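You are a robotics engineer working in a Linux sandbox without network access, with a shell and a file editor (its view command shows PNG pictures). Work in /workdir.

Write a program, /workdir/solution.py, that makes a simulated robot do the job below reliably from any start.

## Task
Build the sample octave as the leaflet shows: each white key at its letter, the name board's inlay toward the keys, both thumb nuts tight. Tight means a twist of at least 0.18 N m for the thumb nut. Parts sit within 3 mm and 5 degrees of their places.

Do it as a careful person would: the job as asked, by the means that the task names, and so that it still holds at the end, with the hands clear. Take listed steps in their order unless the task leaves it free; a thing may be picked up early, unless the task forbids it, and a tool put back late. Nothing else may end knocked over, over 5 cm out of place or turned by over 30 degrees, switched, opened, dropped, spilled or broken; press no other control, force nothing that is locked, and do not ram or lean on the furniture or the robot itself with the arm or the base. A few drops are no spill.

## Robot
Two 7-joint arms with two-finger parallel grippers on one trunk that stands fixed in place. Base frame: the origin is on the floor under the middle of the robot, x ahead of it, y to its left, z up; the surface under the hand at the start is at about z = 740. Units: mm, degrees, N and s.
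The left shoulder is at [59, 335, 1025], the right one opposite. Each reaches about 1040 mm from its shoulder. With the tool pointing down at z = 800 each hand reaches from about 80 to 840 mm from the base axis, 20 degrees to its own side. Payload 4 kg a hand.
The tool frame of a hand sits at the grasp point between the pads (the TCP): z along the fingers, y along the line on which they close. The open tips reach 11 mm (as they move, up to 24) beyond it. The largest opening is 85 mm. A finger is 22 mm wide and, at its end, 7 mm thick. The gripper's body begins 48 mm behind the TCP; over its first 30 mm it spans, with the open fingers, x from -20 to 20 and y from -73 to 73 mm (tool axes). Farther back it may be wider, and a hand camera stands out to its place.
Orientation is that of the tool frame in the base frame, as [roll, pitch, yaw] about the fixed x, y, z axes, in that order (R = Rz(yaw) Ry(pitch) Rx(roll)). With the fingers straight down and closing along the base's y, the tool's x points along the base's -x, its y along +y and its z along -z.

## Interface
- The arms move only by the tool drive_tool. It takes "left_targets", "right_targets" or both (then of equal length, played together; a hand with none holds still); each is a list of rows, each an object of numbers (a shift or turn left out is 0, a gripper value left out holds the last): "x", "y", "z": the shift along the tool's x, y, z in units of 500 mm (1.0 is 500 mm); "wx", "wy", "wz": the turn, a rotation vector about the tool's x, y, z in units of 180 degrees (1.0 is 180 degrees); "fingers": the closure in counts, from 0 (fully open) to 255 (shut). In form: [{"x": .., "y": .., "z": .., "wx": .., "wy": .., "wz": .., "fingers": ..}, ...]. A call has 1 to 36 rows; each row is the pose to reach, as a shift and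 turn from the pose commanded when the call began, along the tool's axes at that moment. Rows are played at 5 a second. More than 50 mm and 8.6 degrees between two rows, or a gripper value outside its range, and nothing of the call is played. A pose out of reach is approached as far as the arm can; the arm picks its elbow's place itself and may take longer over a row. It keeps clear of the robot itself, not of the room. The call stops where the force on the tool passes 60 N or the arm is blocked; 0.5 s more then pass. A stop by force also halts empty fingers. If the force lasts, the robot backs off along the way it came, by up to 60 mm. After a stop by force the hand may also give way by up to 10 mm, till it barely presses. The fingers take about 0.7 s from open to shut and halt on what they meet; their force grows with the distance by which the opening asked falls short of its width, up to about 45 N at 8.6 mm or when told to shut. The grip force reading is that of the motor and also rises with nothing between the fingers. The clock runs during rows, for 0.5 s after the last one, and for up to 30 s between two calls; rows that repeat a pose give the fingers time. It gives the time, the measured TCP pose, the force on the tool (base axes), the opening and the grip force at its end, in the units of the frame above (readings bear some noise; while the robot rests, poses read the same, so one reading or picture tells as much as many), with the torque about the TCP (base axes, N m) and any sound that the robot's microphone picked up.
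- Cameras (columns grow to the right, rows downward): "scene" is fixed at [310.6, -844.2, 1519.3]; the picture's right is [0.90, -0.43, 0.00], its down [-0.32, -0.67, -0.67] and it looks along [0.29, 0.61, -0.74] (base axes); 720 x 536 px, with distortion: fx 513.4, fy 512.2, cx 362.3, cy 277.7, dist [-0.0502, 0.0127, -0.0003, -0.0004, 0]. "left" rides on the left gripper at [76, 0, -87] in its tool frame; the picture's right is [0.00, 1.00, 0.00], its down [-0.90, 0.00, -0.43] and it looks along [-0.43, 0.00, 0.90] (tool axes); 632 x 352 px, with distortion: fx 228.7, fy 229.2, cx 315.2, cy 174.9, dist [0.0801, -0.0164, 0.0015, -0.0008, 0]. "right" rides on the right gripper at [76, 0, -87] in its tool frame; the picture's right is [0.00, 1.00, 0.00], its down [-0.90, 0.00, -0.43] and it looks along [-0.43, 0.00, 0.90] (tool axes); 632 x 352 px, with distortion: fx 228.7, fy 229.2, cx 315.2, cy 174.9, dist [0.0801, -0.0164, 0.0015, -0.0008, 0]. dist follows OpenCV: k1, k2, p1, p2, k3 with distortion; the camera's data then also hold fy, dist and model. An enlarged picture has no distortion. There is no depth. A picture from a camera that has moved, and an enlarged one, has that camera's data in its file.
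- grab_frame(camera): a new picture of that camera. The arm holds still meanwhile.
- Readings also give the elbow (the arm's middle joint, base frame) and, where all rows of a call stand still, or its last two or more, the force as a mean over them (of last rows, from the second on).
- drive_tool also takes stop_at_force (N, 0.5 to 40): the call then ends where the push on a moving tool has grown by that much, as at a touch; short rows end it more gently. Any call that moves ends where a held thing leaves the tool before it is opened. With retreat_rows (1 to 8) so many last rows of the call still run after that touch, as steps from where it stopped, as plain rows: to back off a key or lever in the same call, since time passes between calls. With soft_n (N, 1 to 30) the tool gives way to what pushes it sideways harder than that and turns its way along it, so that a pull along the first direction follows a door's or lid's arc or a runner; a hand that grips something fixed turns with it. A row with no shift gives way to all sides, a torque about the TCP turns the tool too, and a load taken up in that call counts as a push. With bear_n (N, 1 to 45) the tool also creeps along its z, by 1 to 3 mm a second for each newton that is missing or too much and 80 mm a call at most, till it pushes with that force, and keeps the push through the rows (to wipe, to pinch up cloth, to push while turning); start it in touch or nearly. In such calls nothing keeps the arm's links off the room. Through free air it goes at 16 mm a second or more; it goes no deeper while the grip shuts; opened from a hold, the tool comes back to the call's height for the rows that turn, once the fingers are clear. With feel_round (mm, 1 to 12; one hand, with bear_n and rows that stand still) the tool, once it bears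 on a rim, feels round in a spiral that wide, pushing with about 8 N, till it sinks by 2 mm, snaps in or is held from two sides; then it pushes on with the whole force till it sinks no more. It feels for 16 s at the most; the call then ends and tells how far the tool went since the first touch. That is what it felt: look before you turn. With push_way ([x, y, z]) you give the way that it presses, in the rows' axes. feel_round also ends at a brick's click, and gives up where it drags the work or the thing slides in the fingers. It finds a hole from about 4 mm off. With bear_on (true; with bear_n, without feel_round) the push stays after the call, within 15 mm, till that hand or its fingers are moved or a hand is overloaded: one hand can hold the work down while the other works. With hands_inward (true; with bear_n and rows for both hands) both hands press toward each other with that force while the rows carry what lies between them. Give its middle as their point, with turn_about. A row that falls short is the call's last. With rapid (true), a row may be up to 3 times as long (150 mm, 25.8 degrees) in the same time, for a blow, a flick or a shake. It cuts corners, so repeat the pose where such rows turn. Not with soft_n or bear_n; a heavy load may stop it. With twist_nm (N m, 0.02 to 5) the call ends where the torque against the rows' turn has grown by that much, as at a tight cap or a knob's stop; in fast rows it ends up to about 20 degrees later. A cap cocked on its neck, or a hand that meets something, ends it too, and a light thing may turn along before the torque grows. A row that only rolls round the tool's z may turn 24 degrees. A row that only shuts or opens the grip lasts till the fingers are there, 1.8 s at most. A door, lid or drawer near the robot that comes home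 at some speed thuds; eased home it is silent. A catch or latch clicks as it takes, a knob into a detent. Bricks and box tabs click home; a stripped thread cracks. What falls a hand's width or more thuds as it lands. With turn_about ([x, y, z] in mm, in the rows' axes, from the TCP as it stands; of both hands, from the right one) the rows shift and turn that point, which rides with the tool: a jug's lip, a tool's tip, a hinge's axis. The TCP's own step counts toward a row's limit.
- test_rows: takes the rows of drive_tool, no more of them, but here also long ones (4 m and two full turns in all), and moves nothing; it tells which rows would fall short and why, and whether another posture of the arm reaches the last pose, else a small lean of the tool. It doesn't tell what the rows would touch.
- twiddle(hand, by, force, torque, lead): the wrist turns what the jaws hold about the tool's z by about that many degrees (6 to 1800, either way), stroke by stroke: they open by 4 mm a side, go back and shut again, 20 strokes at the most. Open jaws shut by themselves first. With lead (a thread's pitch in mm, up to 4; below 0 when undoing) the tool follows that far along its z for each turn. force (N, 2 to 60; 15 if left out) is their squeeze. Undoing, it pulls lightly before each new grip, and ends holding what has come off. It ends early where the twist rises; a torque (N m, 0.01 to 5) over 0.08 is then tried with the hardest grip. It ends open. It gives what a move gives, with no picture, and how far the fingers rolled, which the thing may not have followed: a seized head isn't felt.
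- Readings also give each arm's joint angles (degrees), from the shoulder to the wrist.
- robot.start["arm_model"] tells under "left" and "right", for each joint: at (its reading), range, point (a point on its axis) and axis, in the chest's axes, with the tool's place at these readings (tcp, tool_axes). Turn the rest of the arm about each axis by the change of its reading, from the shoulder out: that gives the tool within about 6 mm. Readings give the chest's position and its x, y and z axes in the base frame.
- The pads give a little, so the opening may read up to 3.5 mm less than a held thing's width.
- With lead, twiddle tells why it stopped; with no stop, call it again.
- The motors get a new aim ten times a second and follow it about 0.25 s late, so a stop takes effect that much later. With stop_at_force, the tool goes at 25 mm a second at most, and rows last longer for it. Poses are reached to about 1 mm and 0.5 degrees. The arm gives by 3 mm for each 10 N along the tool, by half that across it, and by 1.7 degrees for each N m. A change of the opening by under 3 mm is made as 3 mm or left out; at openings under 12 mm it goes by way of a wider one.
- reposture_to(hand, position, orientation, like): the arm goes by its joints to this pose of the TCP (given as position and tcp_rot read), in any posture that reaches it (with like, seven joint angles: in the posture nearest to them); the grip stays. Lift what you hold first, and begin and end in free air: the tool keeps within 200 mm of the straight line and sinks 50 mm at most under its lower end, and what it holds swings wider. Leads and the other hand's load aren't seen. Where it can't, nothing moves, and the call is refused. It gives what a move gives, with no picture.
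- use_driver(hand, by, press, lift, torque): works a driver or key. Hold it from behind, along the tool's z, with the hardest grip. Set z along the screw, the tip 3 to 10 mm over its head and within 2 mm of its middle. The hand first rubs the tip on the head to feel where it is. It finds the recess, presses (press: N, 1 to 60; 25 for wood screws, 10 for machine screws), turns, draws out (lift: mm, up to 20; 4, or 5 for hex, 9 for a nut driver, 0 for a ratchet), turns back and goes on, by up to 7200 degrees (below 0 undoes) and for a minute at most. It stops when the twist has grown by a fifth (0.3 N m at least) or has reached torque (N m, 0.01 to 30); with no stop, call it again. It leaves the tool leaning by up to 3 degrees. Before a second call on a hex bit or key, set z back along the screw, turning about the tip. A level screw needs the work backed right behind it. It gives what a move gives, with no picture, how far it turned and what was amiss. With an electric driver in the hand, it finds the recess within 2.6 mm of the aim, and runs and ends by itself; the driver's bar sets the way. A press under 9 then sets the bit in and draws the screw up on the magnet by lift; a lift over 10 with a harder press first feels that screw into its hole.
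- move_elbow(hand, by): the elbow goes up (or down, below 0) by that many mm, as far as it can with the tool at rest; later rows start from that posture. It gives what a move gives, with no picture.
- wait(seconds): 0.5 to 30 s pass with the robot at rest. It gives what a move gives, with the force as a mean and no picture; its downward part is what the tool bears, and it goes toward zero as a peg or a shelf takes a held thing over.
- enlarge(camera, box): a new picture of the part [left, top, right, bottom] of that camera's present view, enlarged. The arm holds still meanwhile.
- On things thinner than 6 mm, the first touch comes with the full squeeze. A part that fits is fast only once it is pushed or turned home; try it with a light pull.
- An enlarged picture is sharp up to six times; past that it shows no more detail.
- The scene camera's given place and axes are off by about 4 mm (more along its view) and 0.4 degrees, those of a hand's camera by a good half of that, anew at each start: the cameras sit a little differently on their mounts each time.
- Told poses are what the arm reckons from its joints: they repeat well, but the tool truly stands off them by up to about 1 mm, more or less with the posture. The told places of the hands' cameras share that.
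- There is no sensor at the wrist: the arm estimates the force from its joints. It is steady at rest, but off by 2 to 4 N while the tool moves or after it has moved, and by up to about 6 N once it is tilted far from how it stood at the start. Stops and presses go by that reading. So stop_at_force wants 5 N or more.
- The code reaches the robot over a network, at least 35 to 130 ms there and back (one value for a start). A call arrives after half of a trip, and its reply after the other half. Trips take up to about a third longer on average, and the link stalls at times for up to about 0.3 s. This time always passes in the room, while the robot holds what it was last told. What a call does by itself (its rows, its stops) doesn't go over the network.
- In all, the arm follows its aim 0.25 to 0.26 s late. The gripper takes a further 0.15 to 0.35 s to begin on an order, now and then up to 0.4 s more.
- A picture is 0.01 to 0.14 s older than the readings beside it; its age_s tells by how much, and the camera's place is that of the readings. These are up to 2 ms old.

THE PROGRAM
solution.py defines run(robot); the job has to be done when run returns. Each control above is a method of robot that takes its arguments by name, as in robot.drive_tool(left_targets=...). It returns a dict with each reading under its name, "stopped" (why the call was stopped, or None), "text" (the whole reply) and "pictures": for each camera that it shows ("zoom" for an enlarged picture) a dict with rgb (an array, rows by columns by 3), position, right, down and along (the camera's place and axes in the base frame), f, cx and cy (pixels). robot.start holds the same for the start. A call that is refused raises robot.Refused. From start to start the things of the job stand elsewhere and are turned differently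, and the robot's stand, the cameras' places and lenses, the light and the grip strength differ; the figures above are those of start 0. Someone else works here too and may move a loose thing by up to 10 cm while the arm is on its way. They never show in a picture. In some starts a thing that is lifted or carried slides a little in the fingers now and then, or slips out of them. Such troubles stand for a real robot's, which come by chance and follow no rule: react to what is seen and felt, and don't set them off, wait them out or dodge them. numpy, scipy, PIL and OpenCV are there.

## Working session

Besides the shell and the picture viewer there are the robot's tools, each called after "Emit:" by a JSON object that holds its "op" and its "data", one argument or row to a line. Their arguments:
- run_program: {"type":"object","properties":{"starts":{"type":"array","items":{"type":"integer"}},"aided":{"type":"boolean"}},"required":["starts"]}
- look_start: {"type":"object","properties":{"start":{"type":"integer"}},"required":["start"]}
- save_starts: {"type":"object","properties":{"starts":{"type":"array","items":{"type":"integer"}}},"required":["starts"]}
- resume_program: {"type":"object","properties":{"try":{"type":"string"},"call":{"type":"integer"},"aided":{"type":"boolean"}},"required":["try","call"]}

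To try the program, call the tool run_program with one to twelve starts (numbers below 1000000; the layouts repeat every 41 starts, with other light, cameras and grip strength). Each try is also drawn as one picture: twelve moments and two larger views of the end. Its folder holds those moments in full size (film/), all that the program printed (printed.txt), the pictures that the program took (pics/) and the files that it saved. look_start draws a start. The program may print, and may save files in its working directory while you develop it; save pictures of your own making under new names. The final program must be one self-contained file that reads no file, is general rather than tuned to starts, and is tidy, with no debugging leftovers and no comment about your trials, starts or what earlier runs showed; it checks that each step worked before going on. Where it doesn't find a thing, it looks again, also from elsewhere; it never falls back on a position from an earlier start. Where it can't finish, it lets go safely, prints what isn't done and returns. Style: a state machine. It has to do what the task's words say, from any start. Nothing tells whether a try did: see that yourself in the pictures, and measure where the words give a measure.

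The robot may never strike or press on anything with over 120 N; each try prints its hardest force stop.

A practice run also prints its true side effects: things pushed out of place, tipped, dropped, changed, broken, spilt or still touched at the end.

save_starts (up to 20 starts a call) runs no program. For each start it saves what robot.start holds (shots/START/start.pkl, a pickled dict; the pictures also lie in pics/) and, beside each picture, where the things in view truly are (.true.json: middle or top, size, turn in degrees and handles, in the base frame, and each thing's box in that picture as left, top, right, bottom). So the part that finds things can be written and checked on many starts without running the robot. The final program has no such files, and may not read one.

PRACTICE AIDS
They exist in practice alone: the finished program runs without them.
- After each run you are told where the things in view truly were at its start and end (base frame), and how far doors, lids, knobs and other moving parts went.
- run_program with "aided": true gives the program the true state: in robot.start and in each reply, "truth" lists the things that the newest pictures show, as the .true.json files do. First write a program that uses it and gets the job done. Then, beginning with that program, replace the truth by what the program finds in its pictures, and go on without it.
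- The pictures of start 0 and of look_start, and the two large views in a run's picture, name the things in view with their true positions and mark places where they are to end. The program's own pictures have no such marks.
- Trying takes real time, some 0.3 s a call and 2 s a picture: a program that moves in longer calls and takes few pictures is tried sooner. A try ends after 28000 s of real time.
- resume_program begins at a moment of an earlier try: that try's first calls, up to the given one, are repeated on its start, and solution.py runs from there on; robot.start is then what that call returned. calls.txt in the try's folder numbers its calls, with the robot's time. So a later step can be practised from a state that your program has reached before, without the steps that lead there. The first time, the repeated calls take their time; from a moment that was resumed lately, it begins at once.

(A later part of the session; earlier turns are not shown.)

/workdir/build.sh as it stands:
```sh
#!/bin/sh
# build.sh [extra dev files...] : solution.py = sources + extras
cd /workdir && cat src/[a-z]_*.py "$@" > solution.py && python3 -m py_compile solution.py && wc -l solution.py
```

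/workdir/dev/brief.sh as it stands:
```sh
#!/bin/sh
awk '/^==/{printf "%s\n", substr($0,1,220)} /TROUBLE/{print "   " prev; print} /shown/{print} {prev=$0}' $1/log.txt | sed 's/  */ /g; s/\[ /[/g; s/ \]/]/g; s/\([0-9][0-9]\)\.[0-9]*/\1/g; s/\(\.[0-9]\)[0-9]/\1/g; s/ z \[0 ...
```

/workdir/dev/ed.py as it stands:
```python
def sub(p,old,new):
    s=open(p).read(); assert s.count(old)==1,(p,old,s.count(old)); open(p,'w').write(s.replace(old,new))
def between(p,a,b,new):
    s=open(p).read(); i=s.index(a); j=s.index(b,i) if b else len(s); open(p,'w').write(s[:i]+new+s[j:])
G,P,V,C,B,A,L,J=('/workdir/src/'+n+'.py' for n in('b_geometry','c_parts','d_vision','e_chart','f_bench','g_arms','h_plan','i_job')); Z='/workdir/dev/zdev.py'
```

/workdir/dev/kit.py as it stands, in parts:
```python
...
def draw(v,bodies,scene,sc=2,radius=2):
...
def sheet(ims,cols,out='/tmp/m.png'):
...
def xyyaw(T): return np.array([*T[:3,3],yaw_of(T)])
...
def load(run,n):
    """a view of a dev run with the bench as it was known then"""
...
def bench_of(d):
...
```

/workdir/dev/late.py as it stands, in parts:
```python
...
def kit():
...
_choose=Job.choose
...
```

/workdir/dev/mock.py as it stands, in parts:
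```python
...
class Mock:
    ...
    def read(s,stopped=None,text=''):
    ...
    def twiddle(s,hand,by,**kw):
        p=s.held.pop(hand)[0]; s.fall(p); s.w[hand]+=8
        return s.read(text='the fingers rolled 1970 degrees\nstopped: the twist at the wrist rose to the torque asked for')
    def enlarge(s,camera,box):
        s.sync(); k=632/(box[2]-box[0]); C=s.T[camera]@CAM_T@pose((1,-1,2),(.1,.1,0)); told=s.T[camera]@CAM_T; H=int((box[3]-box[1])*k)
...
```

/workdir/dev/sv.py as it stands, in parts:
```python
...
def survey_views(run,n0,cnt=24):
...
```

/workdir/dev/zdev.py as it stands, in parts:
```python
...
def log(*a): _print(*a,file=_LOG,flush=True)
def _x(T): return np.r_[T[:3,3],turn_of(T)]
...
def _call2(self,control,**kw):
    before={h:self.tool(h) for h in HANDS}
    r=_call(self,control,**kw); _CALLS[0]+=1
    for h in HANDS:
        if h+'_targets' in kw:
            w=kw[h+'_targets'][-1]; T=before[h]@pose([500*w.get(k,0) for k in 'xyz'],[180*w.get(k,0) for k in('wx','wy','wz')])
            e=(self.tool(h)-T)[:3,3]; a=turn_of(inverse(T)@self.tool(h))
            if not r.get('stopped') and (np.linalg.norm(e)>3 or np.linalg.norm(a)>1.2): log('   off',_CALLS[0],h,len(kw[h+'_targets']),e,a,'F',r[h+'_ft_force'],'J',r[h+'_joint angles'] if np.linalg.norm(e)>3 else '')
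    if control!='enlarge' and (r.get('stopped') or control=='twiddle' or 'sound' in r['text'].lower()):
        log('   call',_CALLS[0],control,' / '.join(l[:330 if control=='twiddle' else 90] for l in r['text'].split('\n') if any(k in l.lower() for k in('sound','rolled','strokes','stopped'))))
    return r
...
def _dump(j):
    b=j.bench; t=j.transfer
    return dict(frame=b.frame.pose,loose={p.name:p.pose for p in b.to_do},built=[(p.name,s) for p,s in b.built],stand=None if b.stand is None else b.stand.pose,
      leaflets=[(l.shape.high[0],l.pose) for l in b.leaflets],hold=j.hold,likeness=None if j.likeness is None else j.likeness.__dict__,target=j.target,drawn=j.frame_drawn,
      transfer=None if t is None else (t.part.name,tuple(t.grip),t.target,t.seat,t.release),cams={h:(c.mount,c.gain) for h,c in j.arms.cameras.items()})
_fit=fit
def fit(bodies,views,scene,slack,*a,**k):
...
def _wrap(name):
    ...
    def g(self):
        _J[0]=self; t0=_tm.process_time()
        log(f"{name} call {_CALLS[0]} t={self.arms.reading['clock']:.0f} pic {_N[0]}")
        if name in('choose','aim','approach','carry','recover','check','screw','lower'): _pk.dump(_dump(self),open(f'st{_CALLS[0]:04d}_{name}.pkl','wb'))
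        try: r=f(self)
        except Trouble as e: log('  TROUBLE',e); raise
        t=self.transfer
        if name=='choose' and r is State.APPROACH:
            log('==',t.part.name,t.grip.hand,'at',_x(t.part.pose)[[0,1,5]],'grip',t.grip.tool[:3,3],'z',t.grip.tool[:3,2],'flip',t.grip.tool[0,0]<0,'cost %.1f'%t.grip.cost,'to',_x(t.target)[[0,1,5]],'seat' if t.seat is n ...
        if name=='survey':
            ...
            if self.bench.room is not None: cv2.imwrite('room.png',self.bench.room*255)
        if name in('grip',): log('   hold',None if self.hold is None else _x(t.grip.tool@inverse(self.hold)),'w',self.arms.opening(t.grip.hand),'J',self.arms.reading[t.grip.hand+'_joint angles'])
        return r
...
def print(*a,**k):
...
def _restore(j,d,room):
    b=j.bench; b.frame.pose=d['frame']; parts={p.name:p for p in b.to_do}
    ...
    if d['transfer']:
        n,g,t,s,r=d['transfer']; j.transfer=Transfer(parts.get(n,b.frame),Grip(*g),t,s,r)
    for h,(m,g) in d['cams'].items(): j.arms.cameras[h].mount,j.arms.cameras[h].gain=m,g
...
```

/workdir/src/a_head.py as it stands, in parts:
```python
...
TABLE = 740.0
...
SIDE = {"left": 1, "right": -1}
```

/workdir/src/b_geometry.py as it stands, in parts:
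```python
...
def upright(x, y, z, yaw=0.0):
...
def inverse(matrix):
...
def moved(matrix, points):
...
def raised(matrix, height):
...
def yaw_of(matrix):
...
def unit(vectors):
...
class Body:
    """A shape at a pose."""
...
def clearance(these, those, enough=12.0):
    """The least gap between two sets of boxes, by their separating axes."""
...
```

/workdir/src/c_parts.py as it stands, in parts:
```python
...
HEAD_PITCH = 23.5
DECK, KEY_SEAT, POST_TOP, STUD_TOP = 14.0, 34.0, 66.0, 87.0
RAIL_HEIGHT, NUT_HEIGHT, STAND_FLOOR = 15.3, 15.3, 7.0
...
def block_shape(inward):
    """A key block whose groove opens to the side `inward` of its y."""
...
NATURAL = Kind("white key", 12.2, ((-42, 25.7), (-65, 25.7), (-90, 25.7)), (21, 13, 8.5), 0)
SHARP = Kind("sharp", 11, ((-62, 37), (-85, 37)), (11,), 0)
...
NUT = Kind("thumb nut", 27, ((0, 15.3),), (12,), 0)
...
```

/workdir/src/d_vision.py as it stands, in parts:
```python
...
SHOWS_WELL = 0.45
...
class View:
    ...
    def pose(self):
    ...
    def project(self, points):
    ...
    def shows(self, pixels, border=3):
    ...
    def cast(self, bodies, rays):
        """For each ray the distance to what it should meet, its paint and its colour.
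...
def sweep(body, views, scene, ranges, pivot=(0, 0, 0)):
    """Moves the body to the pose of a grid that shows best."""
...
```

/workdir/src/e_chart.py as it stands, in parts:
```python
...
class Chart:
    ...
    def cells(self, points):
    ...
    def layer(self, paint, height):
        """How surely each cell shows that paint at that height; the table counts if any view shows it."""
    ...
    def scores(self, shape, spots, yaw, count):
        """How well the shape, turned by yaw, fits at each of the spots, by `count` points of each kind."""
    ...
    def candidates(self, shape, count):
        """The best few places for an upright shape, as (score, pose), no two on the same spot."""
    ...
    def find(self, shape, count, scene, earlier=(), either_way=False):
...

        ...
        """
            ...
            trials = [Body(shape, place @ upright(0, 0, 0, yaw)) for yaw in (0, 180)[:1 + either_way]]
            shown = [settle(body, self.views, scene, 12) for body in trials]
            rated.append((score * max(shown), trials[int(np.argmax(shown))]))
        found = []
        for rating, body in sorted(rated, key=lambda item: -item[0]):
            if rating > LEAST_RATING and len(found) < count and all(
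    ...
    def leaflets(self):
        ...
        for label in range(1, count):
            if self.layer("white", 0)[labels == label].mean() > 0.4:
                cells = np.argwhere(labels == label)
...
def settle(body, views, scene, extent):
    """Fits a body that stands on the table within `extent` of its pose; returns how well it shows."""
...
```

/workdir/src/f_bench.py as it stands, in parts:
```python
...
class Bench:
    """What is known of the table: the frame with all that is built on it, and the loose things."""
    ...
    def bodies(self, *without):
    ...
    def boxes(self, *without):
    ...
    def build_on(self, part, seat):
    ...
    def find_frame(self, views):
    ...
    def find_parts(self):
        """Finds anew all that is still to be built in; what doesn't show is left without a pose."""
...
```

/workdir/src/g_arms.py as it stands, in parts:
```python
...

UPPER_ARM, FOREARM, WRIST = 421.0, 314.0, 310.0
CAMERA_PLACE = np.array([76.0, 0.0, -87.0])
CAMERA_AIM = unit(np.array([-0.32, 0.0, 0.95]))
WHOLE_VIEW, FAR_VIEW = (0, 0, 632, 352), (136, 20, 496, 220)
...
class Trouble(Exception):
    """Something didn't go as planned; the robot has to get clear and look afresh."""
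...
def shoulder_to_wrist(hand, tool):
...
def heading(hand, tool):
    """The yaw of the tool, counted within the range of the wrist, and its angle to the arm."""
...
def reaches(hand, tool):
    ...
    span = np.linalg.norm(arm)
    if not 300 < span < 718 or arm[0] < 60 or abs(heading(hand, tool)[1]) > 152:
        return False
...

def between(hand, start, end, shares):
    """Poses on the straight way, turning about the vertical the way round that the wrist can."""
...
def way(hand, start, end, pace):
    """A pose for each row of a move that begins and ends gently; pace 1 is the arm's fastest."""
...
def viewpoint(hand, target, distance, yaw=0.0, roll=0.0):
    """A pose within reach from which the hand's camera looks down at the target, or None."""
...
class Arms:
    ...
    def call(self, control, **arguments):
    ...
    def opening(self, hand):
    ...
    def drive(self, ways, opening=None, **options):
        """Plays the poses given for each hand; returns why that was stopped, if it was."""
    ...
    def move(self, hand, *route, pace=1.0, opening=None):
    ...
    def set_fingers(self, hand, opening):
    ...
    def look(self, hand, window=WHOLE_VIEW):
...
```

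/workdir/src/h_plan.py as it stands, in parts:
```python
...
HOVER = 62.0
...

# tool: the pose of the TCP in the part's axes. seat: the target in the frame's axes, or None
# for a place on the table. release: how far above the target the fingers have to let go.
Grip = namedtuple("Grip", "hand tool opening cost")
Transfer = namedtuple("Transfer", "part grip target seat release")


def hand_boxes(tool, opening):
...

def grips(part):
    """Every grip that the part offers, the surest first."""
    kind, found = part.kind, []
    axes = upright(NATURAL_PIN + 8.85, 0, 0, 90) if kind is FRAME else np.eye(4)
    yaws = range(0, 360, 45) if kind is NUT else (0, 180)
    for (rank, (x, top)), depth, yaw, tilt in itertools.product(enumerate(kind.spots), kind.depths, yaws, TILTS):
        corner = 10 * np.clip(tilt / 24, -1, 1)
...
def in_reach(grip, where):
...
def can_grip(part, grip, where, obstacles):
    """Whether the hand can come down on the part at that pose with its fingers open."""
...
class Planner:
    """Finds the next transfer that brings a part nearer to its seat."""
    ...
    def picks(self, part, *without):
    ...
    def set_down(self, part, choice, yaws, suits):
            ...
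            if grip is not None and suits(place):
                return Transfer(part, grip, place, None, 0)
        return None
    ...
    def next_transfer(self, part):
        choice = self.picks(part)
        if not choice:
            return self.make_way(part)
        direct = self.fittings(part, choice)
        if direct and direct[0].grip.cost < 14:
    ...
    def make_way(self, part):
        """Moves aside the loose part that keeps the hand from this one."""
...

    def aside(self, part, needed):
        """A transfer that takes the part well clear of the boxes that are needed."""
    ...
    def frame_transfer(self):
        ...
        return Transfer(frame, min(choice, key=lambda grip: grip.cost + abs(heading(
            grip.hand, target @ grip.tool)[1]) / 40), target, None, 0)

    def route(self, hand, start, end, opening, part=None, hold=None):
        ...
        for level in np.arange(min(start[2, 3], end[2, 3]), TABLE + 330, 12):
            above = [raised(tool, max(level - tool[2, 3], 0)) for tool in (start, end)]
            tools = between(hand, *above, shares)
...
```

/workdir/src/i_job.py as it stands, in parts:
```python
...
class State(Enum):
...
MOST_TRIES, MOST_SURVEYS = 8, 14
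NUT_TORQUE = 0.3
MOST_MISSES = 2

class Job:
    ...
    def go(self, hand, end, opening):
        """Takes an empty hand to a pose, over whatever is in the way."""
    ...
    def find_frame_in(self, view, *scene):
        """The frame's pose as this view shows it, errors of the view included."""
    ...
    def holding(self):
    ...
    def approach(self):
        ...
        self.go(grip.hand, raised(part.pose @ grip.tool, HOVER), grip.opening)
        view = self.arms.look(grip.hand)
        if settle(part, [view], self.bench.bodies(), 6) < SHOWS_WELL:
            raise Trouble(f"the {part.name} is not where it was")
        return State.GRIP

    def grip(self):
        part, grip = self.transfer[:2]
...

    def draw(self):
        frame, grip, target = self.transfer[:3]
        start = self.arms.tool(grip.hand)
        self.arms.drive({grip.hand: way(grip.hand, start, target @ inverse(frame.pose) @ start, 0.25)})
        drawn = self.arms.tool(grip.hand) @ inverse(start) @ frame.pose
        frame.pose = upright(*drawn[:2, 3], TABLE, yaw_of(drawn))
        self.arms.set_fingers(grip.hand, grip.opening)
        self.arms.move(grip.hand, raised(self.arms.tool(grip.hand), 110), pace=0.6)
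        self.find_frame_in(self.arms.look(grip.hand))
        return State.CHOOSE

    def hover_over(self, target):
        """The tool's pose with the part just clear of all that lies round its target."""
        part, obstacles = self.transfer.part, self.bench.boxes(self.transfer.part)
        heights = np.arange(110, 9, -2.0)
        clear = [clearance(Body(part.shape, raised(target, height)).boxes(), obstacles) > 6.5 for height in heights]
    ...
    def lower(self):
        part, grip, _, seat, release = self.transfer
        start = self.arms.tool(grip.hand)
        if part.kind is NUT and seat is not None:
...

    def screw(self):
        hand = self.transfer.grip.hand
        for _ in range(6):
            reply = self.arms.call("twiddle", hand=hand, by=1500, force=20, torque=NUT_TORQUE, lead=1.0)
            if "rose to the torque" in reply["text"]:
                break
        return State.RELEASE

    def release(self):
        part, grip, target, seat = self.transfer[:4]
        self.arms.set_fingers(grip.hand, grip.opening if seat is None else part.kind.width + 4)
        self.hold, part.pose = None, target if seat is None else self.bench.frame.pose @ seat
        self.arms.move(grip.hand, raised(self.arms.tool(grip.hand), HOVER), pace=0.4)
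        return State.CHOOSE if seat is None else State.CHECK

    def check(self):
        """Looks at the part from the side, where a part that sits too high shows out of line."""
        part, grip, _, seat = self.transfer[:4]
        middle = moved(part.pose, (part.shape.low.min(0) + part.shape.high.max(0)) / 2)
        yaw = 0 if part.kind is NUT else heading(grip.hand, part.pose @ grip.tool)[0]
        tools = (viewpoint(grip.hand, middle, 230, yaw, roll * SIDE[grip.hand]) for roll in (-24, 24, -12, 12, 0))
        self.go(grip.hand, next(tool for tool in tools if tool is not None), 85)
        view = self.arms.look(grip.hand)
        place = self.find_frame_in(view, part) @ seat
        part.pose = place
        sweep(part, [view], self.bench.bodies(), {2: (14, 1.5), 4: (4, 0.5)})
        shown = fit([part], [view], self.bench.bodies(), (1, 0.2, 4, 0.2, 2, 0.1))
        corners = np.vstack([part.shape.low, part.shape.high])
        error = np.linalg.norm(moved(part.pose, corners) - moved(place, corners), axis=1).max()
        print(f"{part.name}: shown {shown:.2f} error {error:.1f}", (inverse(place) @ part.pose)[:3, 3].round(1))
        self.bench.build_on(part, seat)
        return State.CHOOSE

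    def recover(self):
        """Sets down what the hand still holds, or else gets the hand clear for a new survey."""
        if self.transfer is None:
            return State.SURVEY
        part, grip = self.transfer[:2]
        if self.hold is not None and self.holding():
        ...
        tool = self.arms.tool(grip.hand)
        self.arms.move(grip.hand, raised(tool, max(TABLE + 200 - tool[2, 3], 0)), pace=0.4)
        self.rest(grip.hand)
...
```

```bash
cd /workdir && cat > /tmp/e.py <<'E'
exec(open('/workdir/dev/ed.py').read())
sub(P,"14.0, 34.0, 66.0, 87.0","14.0, 34.0, 64.0, 87.0")
# wider second sweep in the survey
sub(C,"""            shown = [settle(body, self.views, scene, 12) for body in trials]
""","""            shown = [settle(body, self.views, scene, 12) for body in trials]
            if max(shown) < 0.6 and score > 0.45:
                shown = [settle(body, self.views, scene, 40) for body in trials]
""")
# reach
sub(A,'''def between(hand, start, end, shares):''','''def lifted(hand, tool, height):
    """The pose that much higher, drawn in towards the shoulder if the arm is too short for it."""
    tool = raised(tool, height)
    arm = shoulder_to_wrist(hand, tool)
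    excess = np.linalg.norm(arm[:2]) - np.sqrt(max(LONGEST_SPAN ** 2 - arm[2] ** 2, 0))
    return pose(-max(excess, 0) * unit(arm * (1, 1, 0))) @ tool if height > 0 else tool


def between(hand, start, end, shares):''')
sub(A,"UPPER_ARM, FOREARM, WRIST = 421.0, 314.0, 310.0\n","UPPER_ARM, FOREARM, WRIST = 421.0, 314.0, 310.0\nLONGEST_SPAN = 724.0\n")
sub(A,"300 < span < 718 or","300 < span < LONGEST_SPAN - 6 or")
sub(L,"above = [raised(tool, max(level - tool[2, 3], 0)) for tool in (start, end)]","above = [lifted(hand, tool, max(level - tool[2, 3], 0)) for tool in (start, end)]")
sub(J,"self.arms.move(grip.hand, raised(tool, max(TABLE + 200 - tool[2, 3], 0)), pace=0.4)","self.arms.move(grip.hand, *(lifted(grip.hand, tool, height) for height in (HOVER, 2 * HOVER)), pace=0.4)")
sub(J,"raised(self.arms.tool(grip.hand), 110), pace=0.6)","lifted(grip.hand, self.arms.tool(grip.hand), 110), pace=0.6)")
# swing
sub(L,'''# tool: the pose of the TCP in the part's axes. seat: the target in the frame's axes, or None
# for a place on the table. release: how far above the target the fingers have to let go.
Grip = namedtuple("Grip", "hand tool opening cost")
Transfer = namedtuple("Transfer", "part grip target seat release")
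''','''# tool: the pose of the TCP in the part's axes. seat: the target in the frame's axes, or None
# for a place on the table. release: how far above the target the fingers have to let go.
# drawn: whether the part slides there on the table.
Grip = namedtuple("Grip", "hand tool opening cost")
Transfer = namedtuple("Transfer", "part grip target seat release drawn", defaults=(None, 0, False))
''')
sub(L,"return Transfer(part, grip, place, None, 0)","return Transfer(part, grip, place)")
sub(L,"""        if not choice:
            return self.make_way(part)
""","""        if not choice:
            return self.make_way(part) or self.swing_round(part)
""")
sub(L,"grip.hand, target @ grip.tool)[1]) / 40), target, None, 0)","grip.hand, target @ grip.tool)[1]) / 40), target, drawn=True)")
sub(L,'''    def aside(self, part, needed):''','''    def swing_round(self, part):
        """Grips askew a part that lies crosswise at the end of the reach, and turns it on the spot."""
        others, everything = self.bench.boxes(part), self.bench.boxes()
        for skew, grip in itertools.product((15, -15, 25, -25, 35, -35, 45, -45), grips(part)):
            hinge = pose(grip.tool[:3, 3])
            swings = [hinge @ upright(0, 0, 0, share * skew) @ inverse(hinge) for share in (0.5, 1, 1.5, 2)]
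            askew = grip._replace(tool=swings[1] @ grip.tool, opening=min(1.4 * grip.opening + 28, 85))
            if can_grip(part, askew, part.pose, everything) and in_reach(askew, part.pose @ swings[1]) and all(
                    clearance(Body(part.shape, part.pose @ swing).boxes(), others) > 3 for swing in swings):
                return Transfer(part, askew, part.pose @ swings[1], drawn=True)
        return None

    def aside(self, part, needed):''')
sub(J,"""        view = self.arms.look(grip.hand)
        if not self.holding() or settle(part, [view], self.bench.bodies(), 2) < SHOWS_WELL:
            raise Trouble(f"the fingers did not close on the {part.name}")
        if part is self.bench.frame:
            return State.DRAW
""","""        if self.transfer.drawn and self.arms.opening(grip.hand) > part.kind.width - 3.5:
            return State.DRAW
        view = self.arms.look(grip.hand)
        if not self.holding() or settle(part, [view], self.bench.bodies(), 2) < SHOWS_WELL:
            raise Trouble(f"the fingers did not close on the {part.name}")
""")
between(J,"    def draw(self):","    def hover_over(",'''    def draw(self):
        """Slides the frame, or a part that is too far out to be lifted, over the table."""
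        part, grip, target = self.transfer[:3]
        start = self.arms.tool(grip.hand)
        self.arms.drive({grip.hand: way(grip.hand, start, target @ inverse(part.pose) @ start, 0.25)})
        drawn = self.arms.tool(grip.hand) @ inverse(start) @ part.pose
        part.pose = upright(*drawn[:2, 3], part.pose[2, 3], yaw_of(drawn))
        if part is not self.bench.frame:
            return State.RECOVER
        self.arms.set_fingers(grip.hand, grip.opening)
        self.arms.move(grip.hand, lifted(grip.hand, self.arms.tool(grip.hand), 110), pace=0.6)
        self.find_frame_in(self.arms.look(grip.hand))
        return State.CHOOSE

''')
sub(J,"part, grip, _, seat, release = self.transfer\n","part, grip, _, seat, release = self.transfer[:5]\n")
between(J,"    def screw(self):","    def release(self):",'''    def screw(self):
        """Runs the nut down its stud; one that is tight too soon sits askew and is run off again."""
        part, grip = self.transfer[:2]
        rolled = 0.0
        for _ in range(MOST_TWIDDLES):
            reply = self.arms.call("twiddle", hand=grip.hand, by=1500, force=20, torque=NUT_TORQUE, lead=NUT_PITCH)
            rolled += abs(reply["fingers rolled"])
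            if "rose to the torque" in reply["text"]:
                break
        else:
            raise Trouble(f"the {part.name} doesn't get tight")
        if rolled > 360 * LEAST_NUT_TURNS:
            return State.RELEASE
        self.arms.call("twiddle", hand=grip.hand, by=-min(rolled + 360, 1800), force=45, lead=-NUT_PITCH)
        self.arms.set_fingers(grip.hand, 0)
        raise Trouble(f"the {part.name} got tight too soon")

''')
sub(J,"NUT_TORQUE = 0.3\n","NUT_TORQUE, NUT_PITCH, LEAST_NUT_TURNS, MOST_TWIDDLES = 0.3, 1.0, 3.5, 7\nSEATED = 6.5\n")
between(J,"    def check(self):","    def recover(self):",'''    def check(self):
        """Looks at the part from the side, where a part that sits too high shows out of line."""
        part, grip, _, seat = self.transfer[:4]
        middle = moved(part.pose, (part.shape.low.min(0) + part.shape.high.max(0)) / 2)
        corners = np.vstack([part.shape.low, part.shape.high])
        yaw = 0 if part.kind is NUT else heading(grip.hand, part.pose @ grip.tool)[0]
        tools = (viewpoint(grip.hand, middle, 230, yaw, roll * SIDE[grip.hand]) for roll in (-24, 24, -12, 12, 0))
        for tool in [tool for tool in tools if tool is not None][:3]:
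            self.go(grip.hand, tool, 85)
            view = self.arms.look(grip.hand)
            part.pose = place = self.find_frame_in(view, part) @ seat
            sweep(part, [view], self.bench.bodies(), {2: (14, 1.5), 4: (4, 0.5)})
            shown = fit([part], [view], self.bench.bodies(), (1, 0.2, 4, 0.2, 2, 0.1))
            error = np.linalg.norm(moved(part.pose, corners) - moved(place, corners), axis=1).max()
            if shown > SHOWS_WELL and error < SEATED:
                self.bench.build_on(part, seat)
                return State.CHOOSE
        if shown < SHOWS_WELL:
            raise Trouble(f"the {part.name} doesn't show in its place")
        print(f"check: the {part.name} is {error:.0f} mm off its seat")
        return State.CHOOSE

''')
sub(Z,"n,g,t,s,r=d['transfer']; j.transfer=Transfer(parts.get(n,b.frame),Grip(*g),t,s,r)","n,g,*r=d['transfer']; j.transfer=Transfer(parts.get(n,b.frame),Grip(*g),*r)")
sub(Z,"t.target,t.seat,t.release),cams","*t[2:]),cams")
sub(Z,"        if name in('grip',):","        if name=='check': log('   shown',t.part.name,_x(inverse(self.bench.frame.pose@t.seat)@t.part.pose))\n        if name in('grip',):")
sub(Z,"if control!='enlarge' and (r.get('stopped')","if control=='twiddle': log('   keys',[k for k in r if 'left' not in k and 'right' not in k])\n    if control!='enlarge' and (r.get('stopped')")
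sub('/workdir/dev/mock.py',"return s.read(text='the fingers rolled 1970 degrees\\nstopped: the twist at the wrist rose to the torque asked for')","return {**s.read(text='stopped: the twist at the wrist rose to the torque asked for'),'fingers rolled':1970.}")
E
python3 /tmp/e.py && ./build.sh dev/zdev.py; grep -n "fingers rolled" -r runs/020_start52/printed.txt | head -3; ls runs/020_start54/*choose* | tail -3
cat > /tmp/t.py <<'E'
exec(open('/workdir/dev/kit.py').read())
d=pickle.load(open('/workdir/runs/020_start54/st0705_choose.pkl','rb')); b=bench_of(d); P=Planner(b); p=b.parts['treble key block']
for drop in (0,1):
    if drop:
        for q in b.to_do:
            if q.kind in (NATURAL,SHARP): q.pose=None
    t0=time.time(); t=P.swing_round(p); print(time.time()-t0, xyyaw(p.pose), t and (t.grip.hand,t.grip.tool[:3,3],t.grip.tool[:3,2],t.grip.opening,xyyaw(t.target)))
print([(xyyaw(l.pose),l.shape.high) for l in b.leaflets])
E
python3 /tmp/t.py
```

```text
1769 solution.py
runs/020_start54/st0657_choose.pkl
runs/020_start54/st0705_choose.pkl
runs/020_start54/st0753_choose.pkl
1.2450363636016846 [ 908.46 -598.43  740.     88.69] None
1.2530319690704346 [ 908.46 -598.43  740.     88.69] None
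[(array([988., 654., 740.,  90.]), array([[132.,  46., 300.]])), (array([1133.,  683.,  740.,   90.]), array([[147.,  55., 300.]])), (array([1186., -957.,  740.,   90.]), array([[ 15.,   2., 300.]]))]
```

```bash
cd /workdir && cat > /tmp/t.py <<'E'
exec(open('/workdir/dev/sv.py').read().split("if __name__")[0])
d=pickle.load(open('/workdir/runs/020_start54/st0705_choose.pkl','rb')); b=bench_of(d); P=Planner(b); p=b.parts['treble key block']
ev=b.boxes()
for skew in (15,25,35,45,-15,-25,-35,-45):
    n=[0,0,0]
    for grip in grips(p):
        hinge=pose(grip.tool[:3,3]); sw=hinge@upright(0,0,0,skew)@inverse(hinge); a=grip._replace(tool=sw@grip.tool,opening=85)
        if in_reach(a,p.pose):
            n[0]+=1; c=clearance(hand_boxes(p.pose@a.tool,85),ev); n[1]+=c>1.5; n[2]=max(n[2],c) if n[0]>1 else c
    print(skew,n)
ims=[]
for run,n in (('020_start54',2),('020_start50',2),('020_start52',2),('019_start57',2)):
    vs,b=survey_views(run,n,32); b.find_frame(vs); b.find_parts(); ch=b.chart
    im=np.uint8(np.dstack([ch.layer('white',0),ch.layer('table',0),ch.layer('wood',0)+ch.layer('black',0)*.3]).clip(0,1)*255).copy()
    for l in b.leaflets:
        c=ch.cells(moved(l.pose,l.shape.solids[0].lower)[:,:2]); cv2.polylines(im,[np.int32(c[:,::-1])],True,(255,255,255),2)
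    ims.append(cv2.resize(im[::-1,::-1],None,fx=.65,fy=.65))
sheet(ims,2)
E
python3 /tmp/t.py
```

```text
15 [0, 0, 0]
25 [0, 0, 0]
35 [18, np.int64(0), np.float64(-4.483084033169284)]
45 [36, np.int64(0), np.float64(-6.681495728737076)]
-15 [0, 0, 0]
-25 [0, 0, 0]
-35 [0, 0, 0]
-45 [0, 0, 0]
```

View /tmp/m.png

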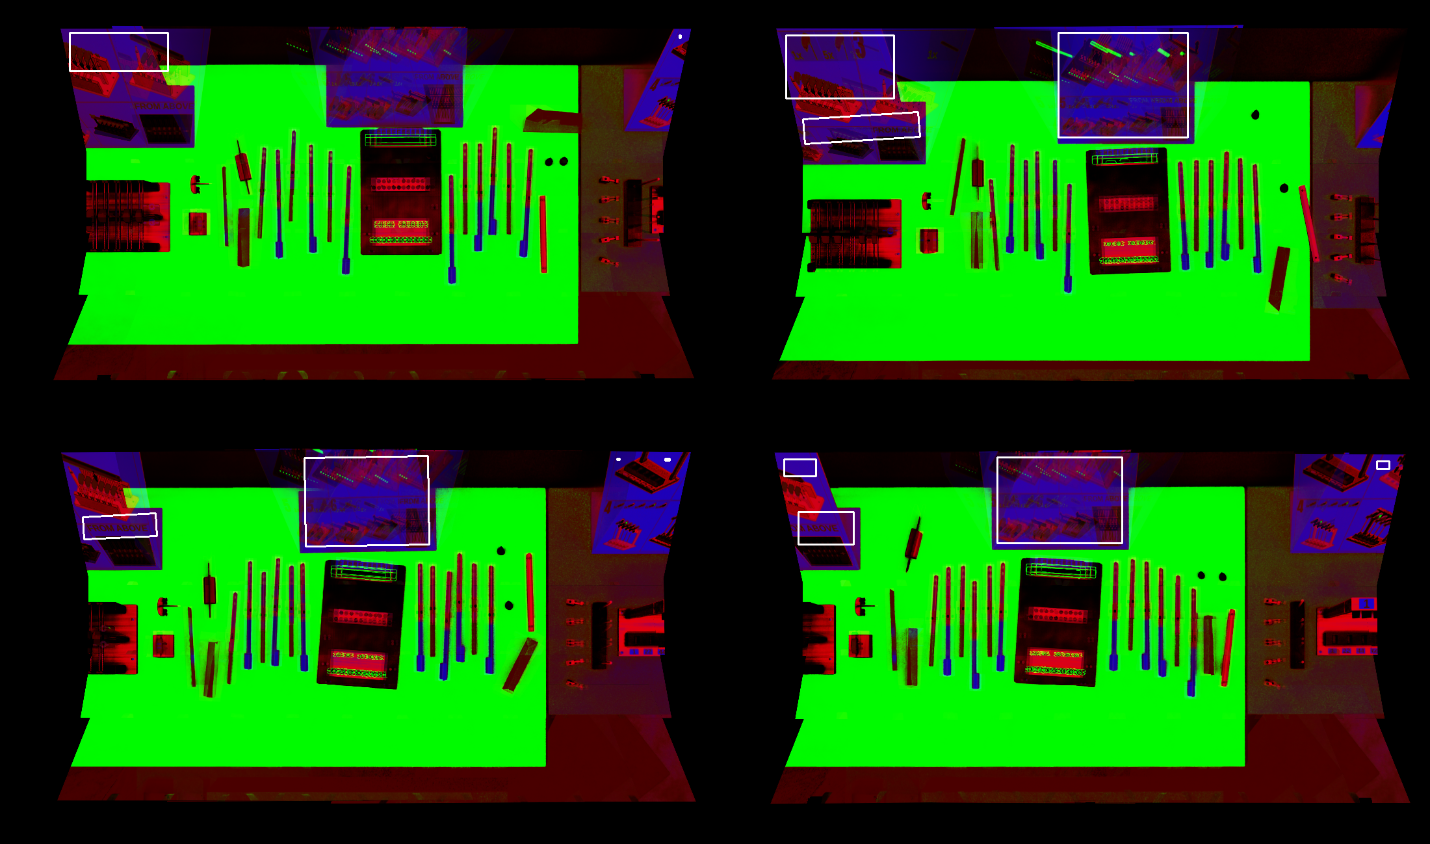

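```bash
cd /workdir && cat > /tmp/e.py <<'E'
exec(open('/workdir/dev/ed.py').read())
sub(C,"[labels == label].mean() > 0.4:","[labels == label].mean() > 0.2:")
sub(L,'''def grips(part):
    """Every grip that the part offers, the surest first."""
    kind, found = part.kind, []
''','''def grips(part, spots=None):
    """Every grip that the part offers, the surest first."""
    kind, spots, found = part.kind, spots or part.kind.spots, []
''')
sub(L,"itertools.product(enumerate(kind.spots), kind.depths","itertools.product(enumerate(spots), kind.depths")
between(L,"    def swing_round(self, part):","    def aside(self, part, needed):",'''    def swing_round(self, part):
        """Grips the end of a part that lies crosswise too far out askew, and draws it round."""
        others, everything = self.bench.boxes(part, self.bench.stand), self.bench.boxes()
        ends = [(x, 200 - part.shape.cast(np.array([x, 0, 200]), np.array([[0.0, 0, -1]]))[0][0])
                for x in (part.shape.low[:, 0].min() + 25, part.shape.high[:, 0].max() - 25)]
        plain = grips(part)
        for skew, grip in itertools.product((15, -15, 25, -25, 35, -35, 45, -45), plain + grips(part, ends)):
            swing = pose(grip.tool[:3, 3]) @ upright(0, 0, 0, skew) @ pose(-grip.tool[:3, 3])
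            askew = grip._replace(tool=swing @ grip.tool, opening=85)
            if not can_grip(part, askew, part.pose, everything):
                continue
            outward = unit(shoulder_to_wrist(grip.hand, part.pose @ askew.tool) * (1, 1, 0))
            for distance in (0, 50, 100, 150):
                target = pose(-distance * outward) @ part.pose @ swing
                if any(clearance(Body(part.shape, stage).boxes(), others) < 3 for stage in (target, target @ swing)):
                    break
                if any(in_reach(second, target) for second in plain if second.cost < 16):
                    return Transfer(part, askew, target, drawn=True)
        return None

''')
E
python3 /tmp/e.py && ./build.sh dev/zdev.py
cat > /tmp/t.py <<'E'
exec(open('/workdir/dev/kit.py').read())
d=pickle.load(open('/workdir/runs/020_start54/st0705_choose.pkl','rb')); b=bench_of(d); P=Planner(b); p=b.parts['treble key block']
for yaw in (0,180):
  for drop in (0,1):
    if drop:
        for q in b.to_do:
            if q.kind in (NATURAL,SHARP): q.pose=None
    t0=time.time(); t=P.swing_round(p); print(round(time.time()-t0,1), xyyaw(p.pose), t and (t.grip.hand,t.grip.tool[:3,3],t.grip.tool[:3,2],t.grip.opening,xyyaw(t.target)))
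  p.pose=p.pose@upright(0,0,0,180)
for name in ('key slip','name board','stop rail','key C'):
    b=Bench(); b.frame.pose=d['frame']; P=Planner(b); p={q.name:q for q in b.to_do}[name]
    for xy in ((908,-598),(940,-450),(900,500)):
        p.pose=upright(*xy,TABLE,90); t=P.swing_round(p); print(name,xy,len(P.picks(p)),t and (t.grip.hand,t.grip.tool[:3,3],t.grip.tool[:3,2],t.grip.opening,xyyaw(t.target)))
E
python3 /tmp/t.py
```

```text
1777 solution.py
1.0 [ 908.46 -598.43  740.     88.69] None
0.6 [ 908.46 -598.43  740.     88.69] ('right', array([76.18,  0.  , 80.29]), array([-0.68, -0.48, -0.56]), 85, array([ 852.53, -589.4 ,  740.  ,  123.69]))
0.5 [ 908.46 -598.43  740.    -91.31] ('right', array([ 9.22,  0.  , 73.69]), array([ 0.68,  0.48, -0.56]), 85, array([ 853.31, -595.83,  740.  ,  -56.31]))
0.5 [ 908.46 -598.43  740.    -91.31] ('right', array([ 9.22,  0.  , 73.69]), array([ 0.68,  0.48, -0.56]), 85, array([ 853.31, -595.83,  740.  ,  -56.31]))
key slip (908, -598) 0 ('right', array([-15.7 ,  -0.  ,  47.71]), array([-0.68, -0.48, -0.56]), 85, array([ 899.  , -600.84,  740.  ,  125.  ]))
key slip (940, -450) 0 ('right', array([-15.7 ,  -0.  ,  47.71]), array([-0.59, -0.59, -0.56]), 85, array([ 928.9, -454.6,  740. ,  135. ]))
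key slip (900, 500) 0 ('left', array([18.86,  0.  , 49.49]), array([ 0.61, -0.43, -0.67]), 85, array([839.18, 503.75, 740.  ,  55.  ]))
name board (908, -598) 0 ('right', array([-0.53, -0.  , 43.82]), array([-0.68, -0.48, -0.56]), 85, array([ 857.84, -594.33,  740.  ,  125.  ]))
name board (940, -450) 0 ('right', array([-0.53, -0.  , 43.82]), array([-0.59, -0.59, -0.56]), 85, array([ 889.85, -454.87,  740.  ,  135.  ]))
name board (900, 500) 0 ('left', array([ 3.71,  0.  , 45.62]), array([ 0.61, -0.43, -0.67]), 85, array([847.89, 502.08, 740.  ,  55.  ]))
stop rail (908, -598) 0 ('right', array([-10.88,  -0.  ,  24.39]), array([-0.68, -0.48, -0.56]), 85, array([ 901.76, -599.97,  740.  ,  125.  ]))
stop rail (940, -450) 0 ('right', array([-10.88,  -0.  ,  24.39]), array([-0.59, -0.59, -0.56]), 85, array([ 932.31, -453.19,  740.  ,  135.  ]))
stop rail (900, 500) 0 ('left', array([14.02,  0.  , 26.14]), array([ 0.61, -0.43, -0.67]), 85, array([841.96, 503.22, 740.  ,  55.  ]))
key C (908, -598) 0 ('right', array([-27.69,  -0.  ,  26.42]), array([-0.68, -0.48, -0.56]), 85, array([ 842.44, -597.33,  740.  ,  125.  ]))
key C (940, -450) 0 ('right', array([-27.69,   0.  ,  26.42]), array([-0.59, -0.59, -0.56]), 85, array([ 870.5, -460.9,  740. ,  135. ]))
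key C (900, 500) 0 ('left', array([-53.15,   0.  ,  28.2 ]), array([ 0.61, -0.43, -0.67]), 85, array([880.78, 495.78, 740.  ,  55.  ]))
```

```bash
cd /workdir && cat > /tmp/t.py <<'E'
exec(open('/workdir/dev/kit.py').read())
import glob
f=sorted(glob.glob('/workdir/runs/020_start54/st*_choose.pkl'))[0]; d=pickle.load(open(f,'rb'))
K=kit(); d['built']=[(p.name,p.seats[0]) for p in K[:12]]
for p in K[:12]: del d['loose'][p.name]
d['frame']=pose((-200,0,0))@d['frame']
pickle.dump(d,open('/tmp/s54.pkl','wb'))
E
python3 /tmp/t.py; time timeout 560 python3 dev/mock.py /tmp/s54.pkl; dev/brief.sh /tmp/mock 150; grep MOCK /tmp/mock/log.txt | head
```

```text
Traceback (most recent call last):
  File "/workdir/dev/mock.py", line 113, in <module>
    run(m); _print('on frame:',len(m.on),[p.name for p,T in m.on.items() if not any(T is t for t in p.seats)])
    ~~~^^^
  File "solution.py", line 1680, in run
  File "solution.py", line 1406, in run
  File "solution.py", line 1740, in g
  File "solution.py", line 1473, in calibrate
  File "solution.py", line 1135, in move
  File "solution.py", line 1126, in travel
  File "solution.py", line 1116, in drive
  File "solution.py", line 1693, in _call2
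  File "solution.py", line 1084, in call
  File "/workdir/dev/mock.py", line 73, in drive_tool
    if b not in mine and clearance(hand_boxes(s.T[h],s.w[h]),b.boxes())<-2:
                                                             ~~~~~~~^^
  File "solution.py", line 147, in boxes
  File "solution.py", line 41, in moved
    p=s.held.pop(h)[0]
                    ^^
TypeError: 'NoneType' object is not subscriptable

real	0m1.912s
user	0m2.006s
sys	0m0.092s
```

```bash
cd /workdir && grep "frame:" runs/020_start54/log.txt | head -4 | cut -c1-700; grep -c "^survey" runs/020_start54/log.txt
```

```text
  frame:[ 537 -135    0] stop rail:[ 578 -572 -179] left thumb nut:[ 800 -634   -3] right thumb nut:[ 799 -589   -6] bass key block:[570 349   0] treble key block:- key slip:[662 404   2] name board:[ 782  351 -168] key C:[699 141   0] key D:[ 606 -291    0] key E:[ 686 -525   -3] sharp 1:[ 721 -467    0] sharp 2:[759 199  -2] key F:[ 752 -418   -2] key G:[633  30  -2] key A:[684 241   1] key B:[ 703 -377    0] sharp 3:[698  83  -1] sharp 4:[ 721 -332    0] sharp 5:[709 292  -3]
  frame:[ 536 -135    0] stop rail:[ 578 -572 -179] left thumb nut:[ 799 -589   -6] right thumb nut:[ 800 -634   -3] bass key block:[570 349   0] treble key block:- key slip:[662 405   2] name board:[ 782  351 -168] key C:[699 141   0] key D:[ 605 -290    1] key E:[ 686 -525   -3] sharp 1:[ 721 -332    0] sharp 2:[760 199  -2] key F:[ 752 -418   -2] key G:[633  30  -2] key A:[684 241   1] key B:[ 703 -377    0] sharp 3:[709 293  -3] sharp 4:[ 721 -467    0] sharp 5:[698  84  -1]
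  frame:[ 536 -135    0] stop rail:[ 578 -572 -179] left thumb nut:[ 799 -588   -2] right thumb nut:[ 800 -634   -1] bass key block:[570 349   0] treble key block:- key slip:[662 404   2] name board:[ 782  351 -168] key C:[699 142   0] key D:[ 606 -290    1] key E:[ 686 -525   -3] sharp 1:[ 721 -331    0] sharp 2:[ 721 -467    0] key F:[ 752 -417   -2] key G:[633  30  -2] key A:[684 241   1] key B:[ 703 -376    0] sharp 3:[699  84  -1] sharp 4:[760 199  -2] sharp 5:[709 293  -3]
  frame:[ 297 -134    0] stop rail:[ 580 -578   -3] left thumb nut:[ 799 -589   -6] right thumb nut:[ 800 -634    1] bass key block:[570 349   0] treble key block:- key slip:[662 404   2] name board:[ 782  351 -168] key C:[699 142   0] key D:[ 606 -291    0] key E:[ 686 -525   -3] sharp 1:[ 721 -467    0] sharp 2:[759 199  -2] key F:[ 752 -418   -2] key G:[633  30  -2] key A:[684 241   1] key B:[ 703 -377    0] sharp 3:[ 721 -332    0] sharp 4:[709 292  -3] sharp 5:[699  84   0]
13
```

```bash
cd /workdir && cat > /tmp/t.py <<'E'
exec(open('/workdir/dev/sv.py').read().split("if __name__")[0])
import re
log=open('/workdir/runs/020_start54/log.txt').read()
ns=[int(m) for m in re.findall(r'^survey call \d+ t=\d+ pic (\d+)',log,re.M)]
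ims=[]
for n in ns[:3]:
    vs,b=survey_views('020_start54',n,32); b.find_frame(vs); ch=b.chart
    def fb(self,parts,e):
        sh=block_shape(1)
        for sc,place in ch.candidates(sh,5):
            out=[]
            for ext in (12,40):
              for y in (0,180):
                t=Body(sh,place@upright(0,0,0,y)); q=settle(t,vs,b.bodies(),ext); out.append((xyyaw(t.pose)[[0,1,3]].round().tolist(),round(q,2)))
            print(n,'cand %.2f'%sc,xyyaw(place).round(),out)
        t=Body(sh,upright(908.5,-598.4,TABLE,88.7)); print('true',ch.scores(sh,t.pose[None,:2,3],88.7,200),settle(t,vs,b.bodies(),2))
        if n==ns[0]:
            for v in vs:
                if v.shows(v.project(t.pose[:3,3]),30): ims.append(draw(v,[t],[t],1))
    Bench.find_blocks=fb; b.find_parts()
sheet(ims[:6],2)
E
python3 /tmp/t.py
```

```text
2 cand 0.88 [568. 348. 740.   0.] [([570.0, 349.0, -1.0], 0.78), ([569.0, 349.0, 180.0], 0.6), ([570.0, 349.0, -1.0], 0.78), ([569.0, 349.0, 180.0], 0.6)]
2 cand 0.69 [504. 350. 740.   0.] [([515.0, 350.0, -0.0], 0.33), ([516.0, 350.0, 179.0], 0.17), ([543.0, 350.0, -1.0], 0.33), ([546.0, 349.0, 179.0], 0.23)]
2 cand 0.68 [636. 350. 740. 178.] [([652.0, 347.0, 178.0], 0.38), ([632.0, 349.0, -1.0], 0.17), ([603.0, 349.0, 179.0], 0.4), ([607.0, 349.0, -0.0], 0.3)]
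2 cand 0.53 [ 910. -564.  740.   74.] [([914.0, -573.0, 76.0], 0.07), ([912.0, -576.0, -107.0], 0.1), ([908.0, -599.0, 89.0], 0.89), ([906.0, -605.0, -105.0], 0.19)]
2 cand 0.48 [574. 324. 740.  94.] [([565.0, 330.0, 95.0], 0.05), ([582.0, 319.0, -88.0], 0.08), ([565.0, 330.0, 95.0], 0.05), ([582.0, 306.0, -89.0], 0.08)]
true [0.5] 0.8866626936380864
34 cand 0.76 [568. 350. 740.   0.] [([570.0, 349.0, -0.0], 0.89), ([570.0, 349.0, 180.0], 0.7), ([570.0, 349.0, -0.0], 0.89), ([570.0, 349.0, 180.0], 0.7)]
34 cand 0.57 [ 388. -686.  740.  -96.] [([383.0, -703.0, -90.0], 0.13), ([383.0, -695.0, 90.0], 0.05), ([383.0, -719.0, -90.0], 0.14), ([383.0, -729.0, 90.0], 0.11)]
34 cand 0.55 [504. 344. 740.  16.] [([515.0, 348.0, 13.0], 0.04), ([514.0, 348.0, -166.0], 0.04), ([532.0, 346.0, 14.0], 0.07), ([543.0, 350.0, -165.0], 0.06)]
34 cand 0.53 [562. 378. 740.  29.] [([563.0, 370.0, 27.0], 0.09), ([564.0, 376.0, -153.0], 0.06), ([563.0, 370.0, 27.0], 0.09), ([564.0, 376.0, -153.0], 0.06)]
34 cand 0.51 [ 918. -578.  740.  110.] [([925.0, -579.0, 108.0], 0.15), ([926.0, -580.0, -72.0], 0.1), ([925.0, -595.0, 106.0], 0.09), ([929.0, -593.0, -72.0], 0.08)]
true [0.52] 0.9145299145299145
66 cand 0.87 [568. 350. 740.   0.] [([570.0, 349.0, -0.0], 0.8), ([570.0, 349.0, 180.0], 0.47), ([570.0, 349.0, -0.0], 0.8), ([570.0, 349.0, 180.0], 0.47)]
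66 cand 0.69 [504. 352. 740.  -2.] [([514.0, 349.0, -0.0], 0.11), ([514.0, 349.0, -180.0], 0.09), ([545.0, 349.0, -0.0], 0.11), ([544.0, 349.0, 180.0], 0.07)]
66 cand 0.65 [ 636.  356.  740. -172.] [([645.0, 352.0, -176.0], 0.14), ([641.0, 350.0, 1.0], 0.12), ([604.0, 351.0, -176.0], 0.13), ([604.0, 351.0, 2.0], 0.13)]
66 cand 0.58 [ 912. -556.  740.   86.] [([909.0, -583.0, 89.0], 0.05), ([909.0, -573.0, -91.0], 0.06), ([909.0, -598.0, 89.0], 0.94), ([909.0, -598.0, -91.0], 0.56)]
66 cand 0.55 [578. 380. 740. -33.] [([573.0, 388.0, -28.0], 0.11), ([574.0, 376.0, 147.0], 0.12), ([573.0, 388.0, -28.0], 0.11), ([607.0, 354.0, 146.0], 0.09)]
true [0.51] 0.938684547705372
```

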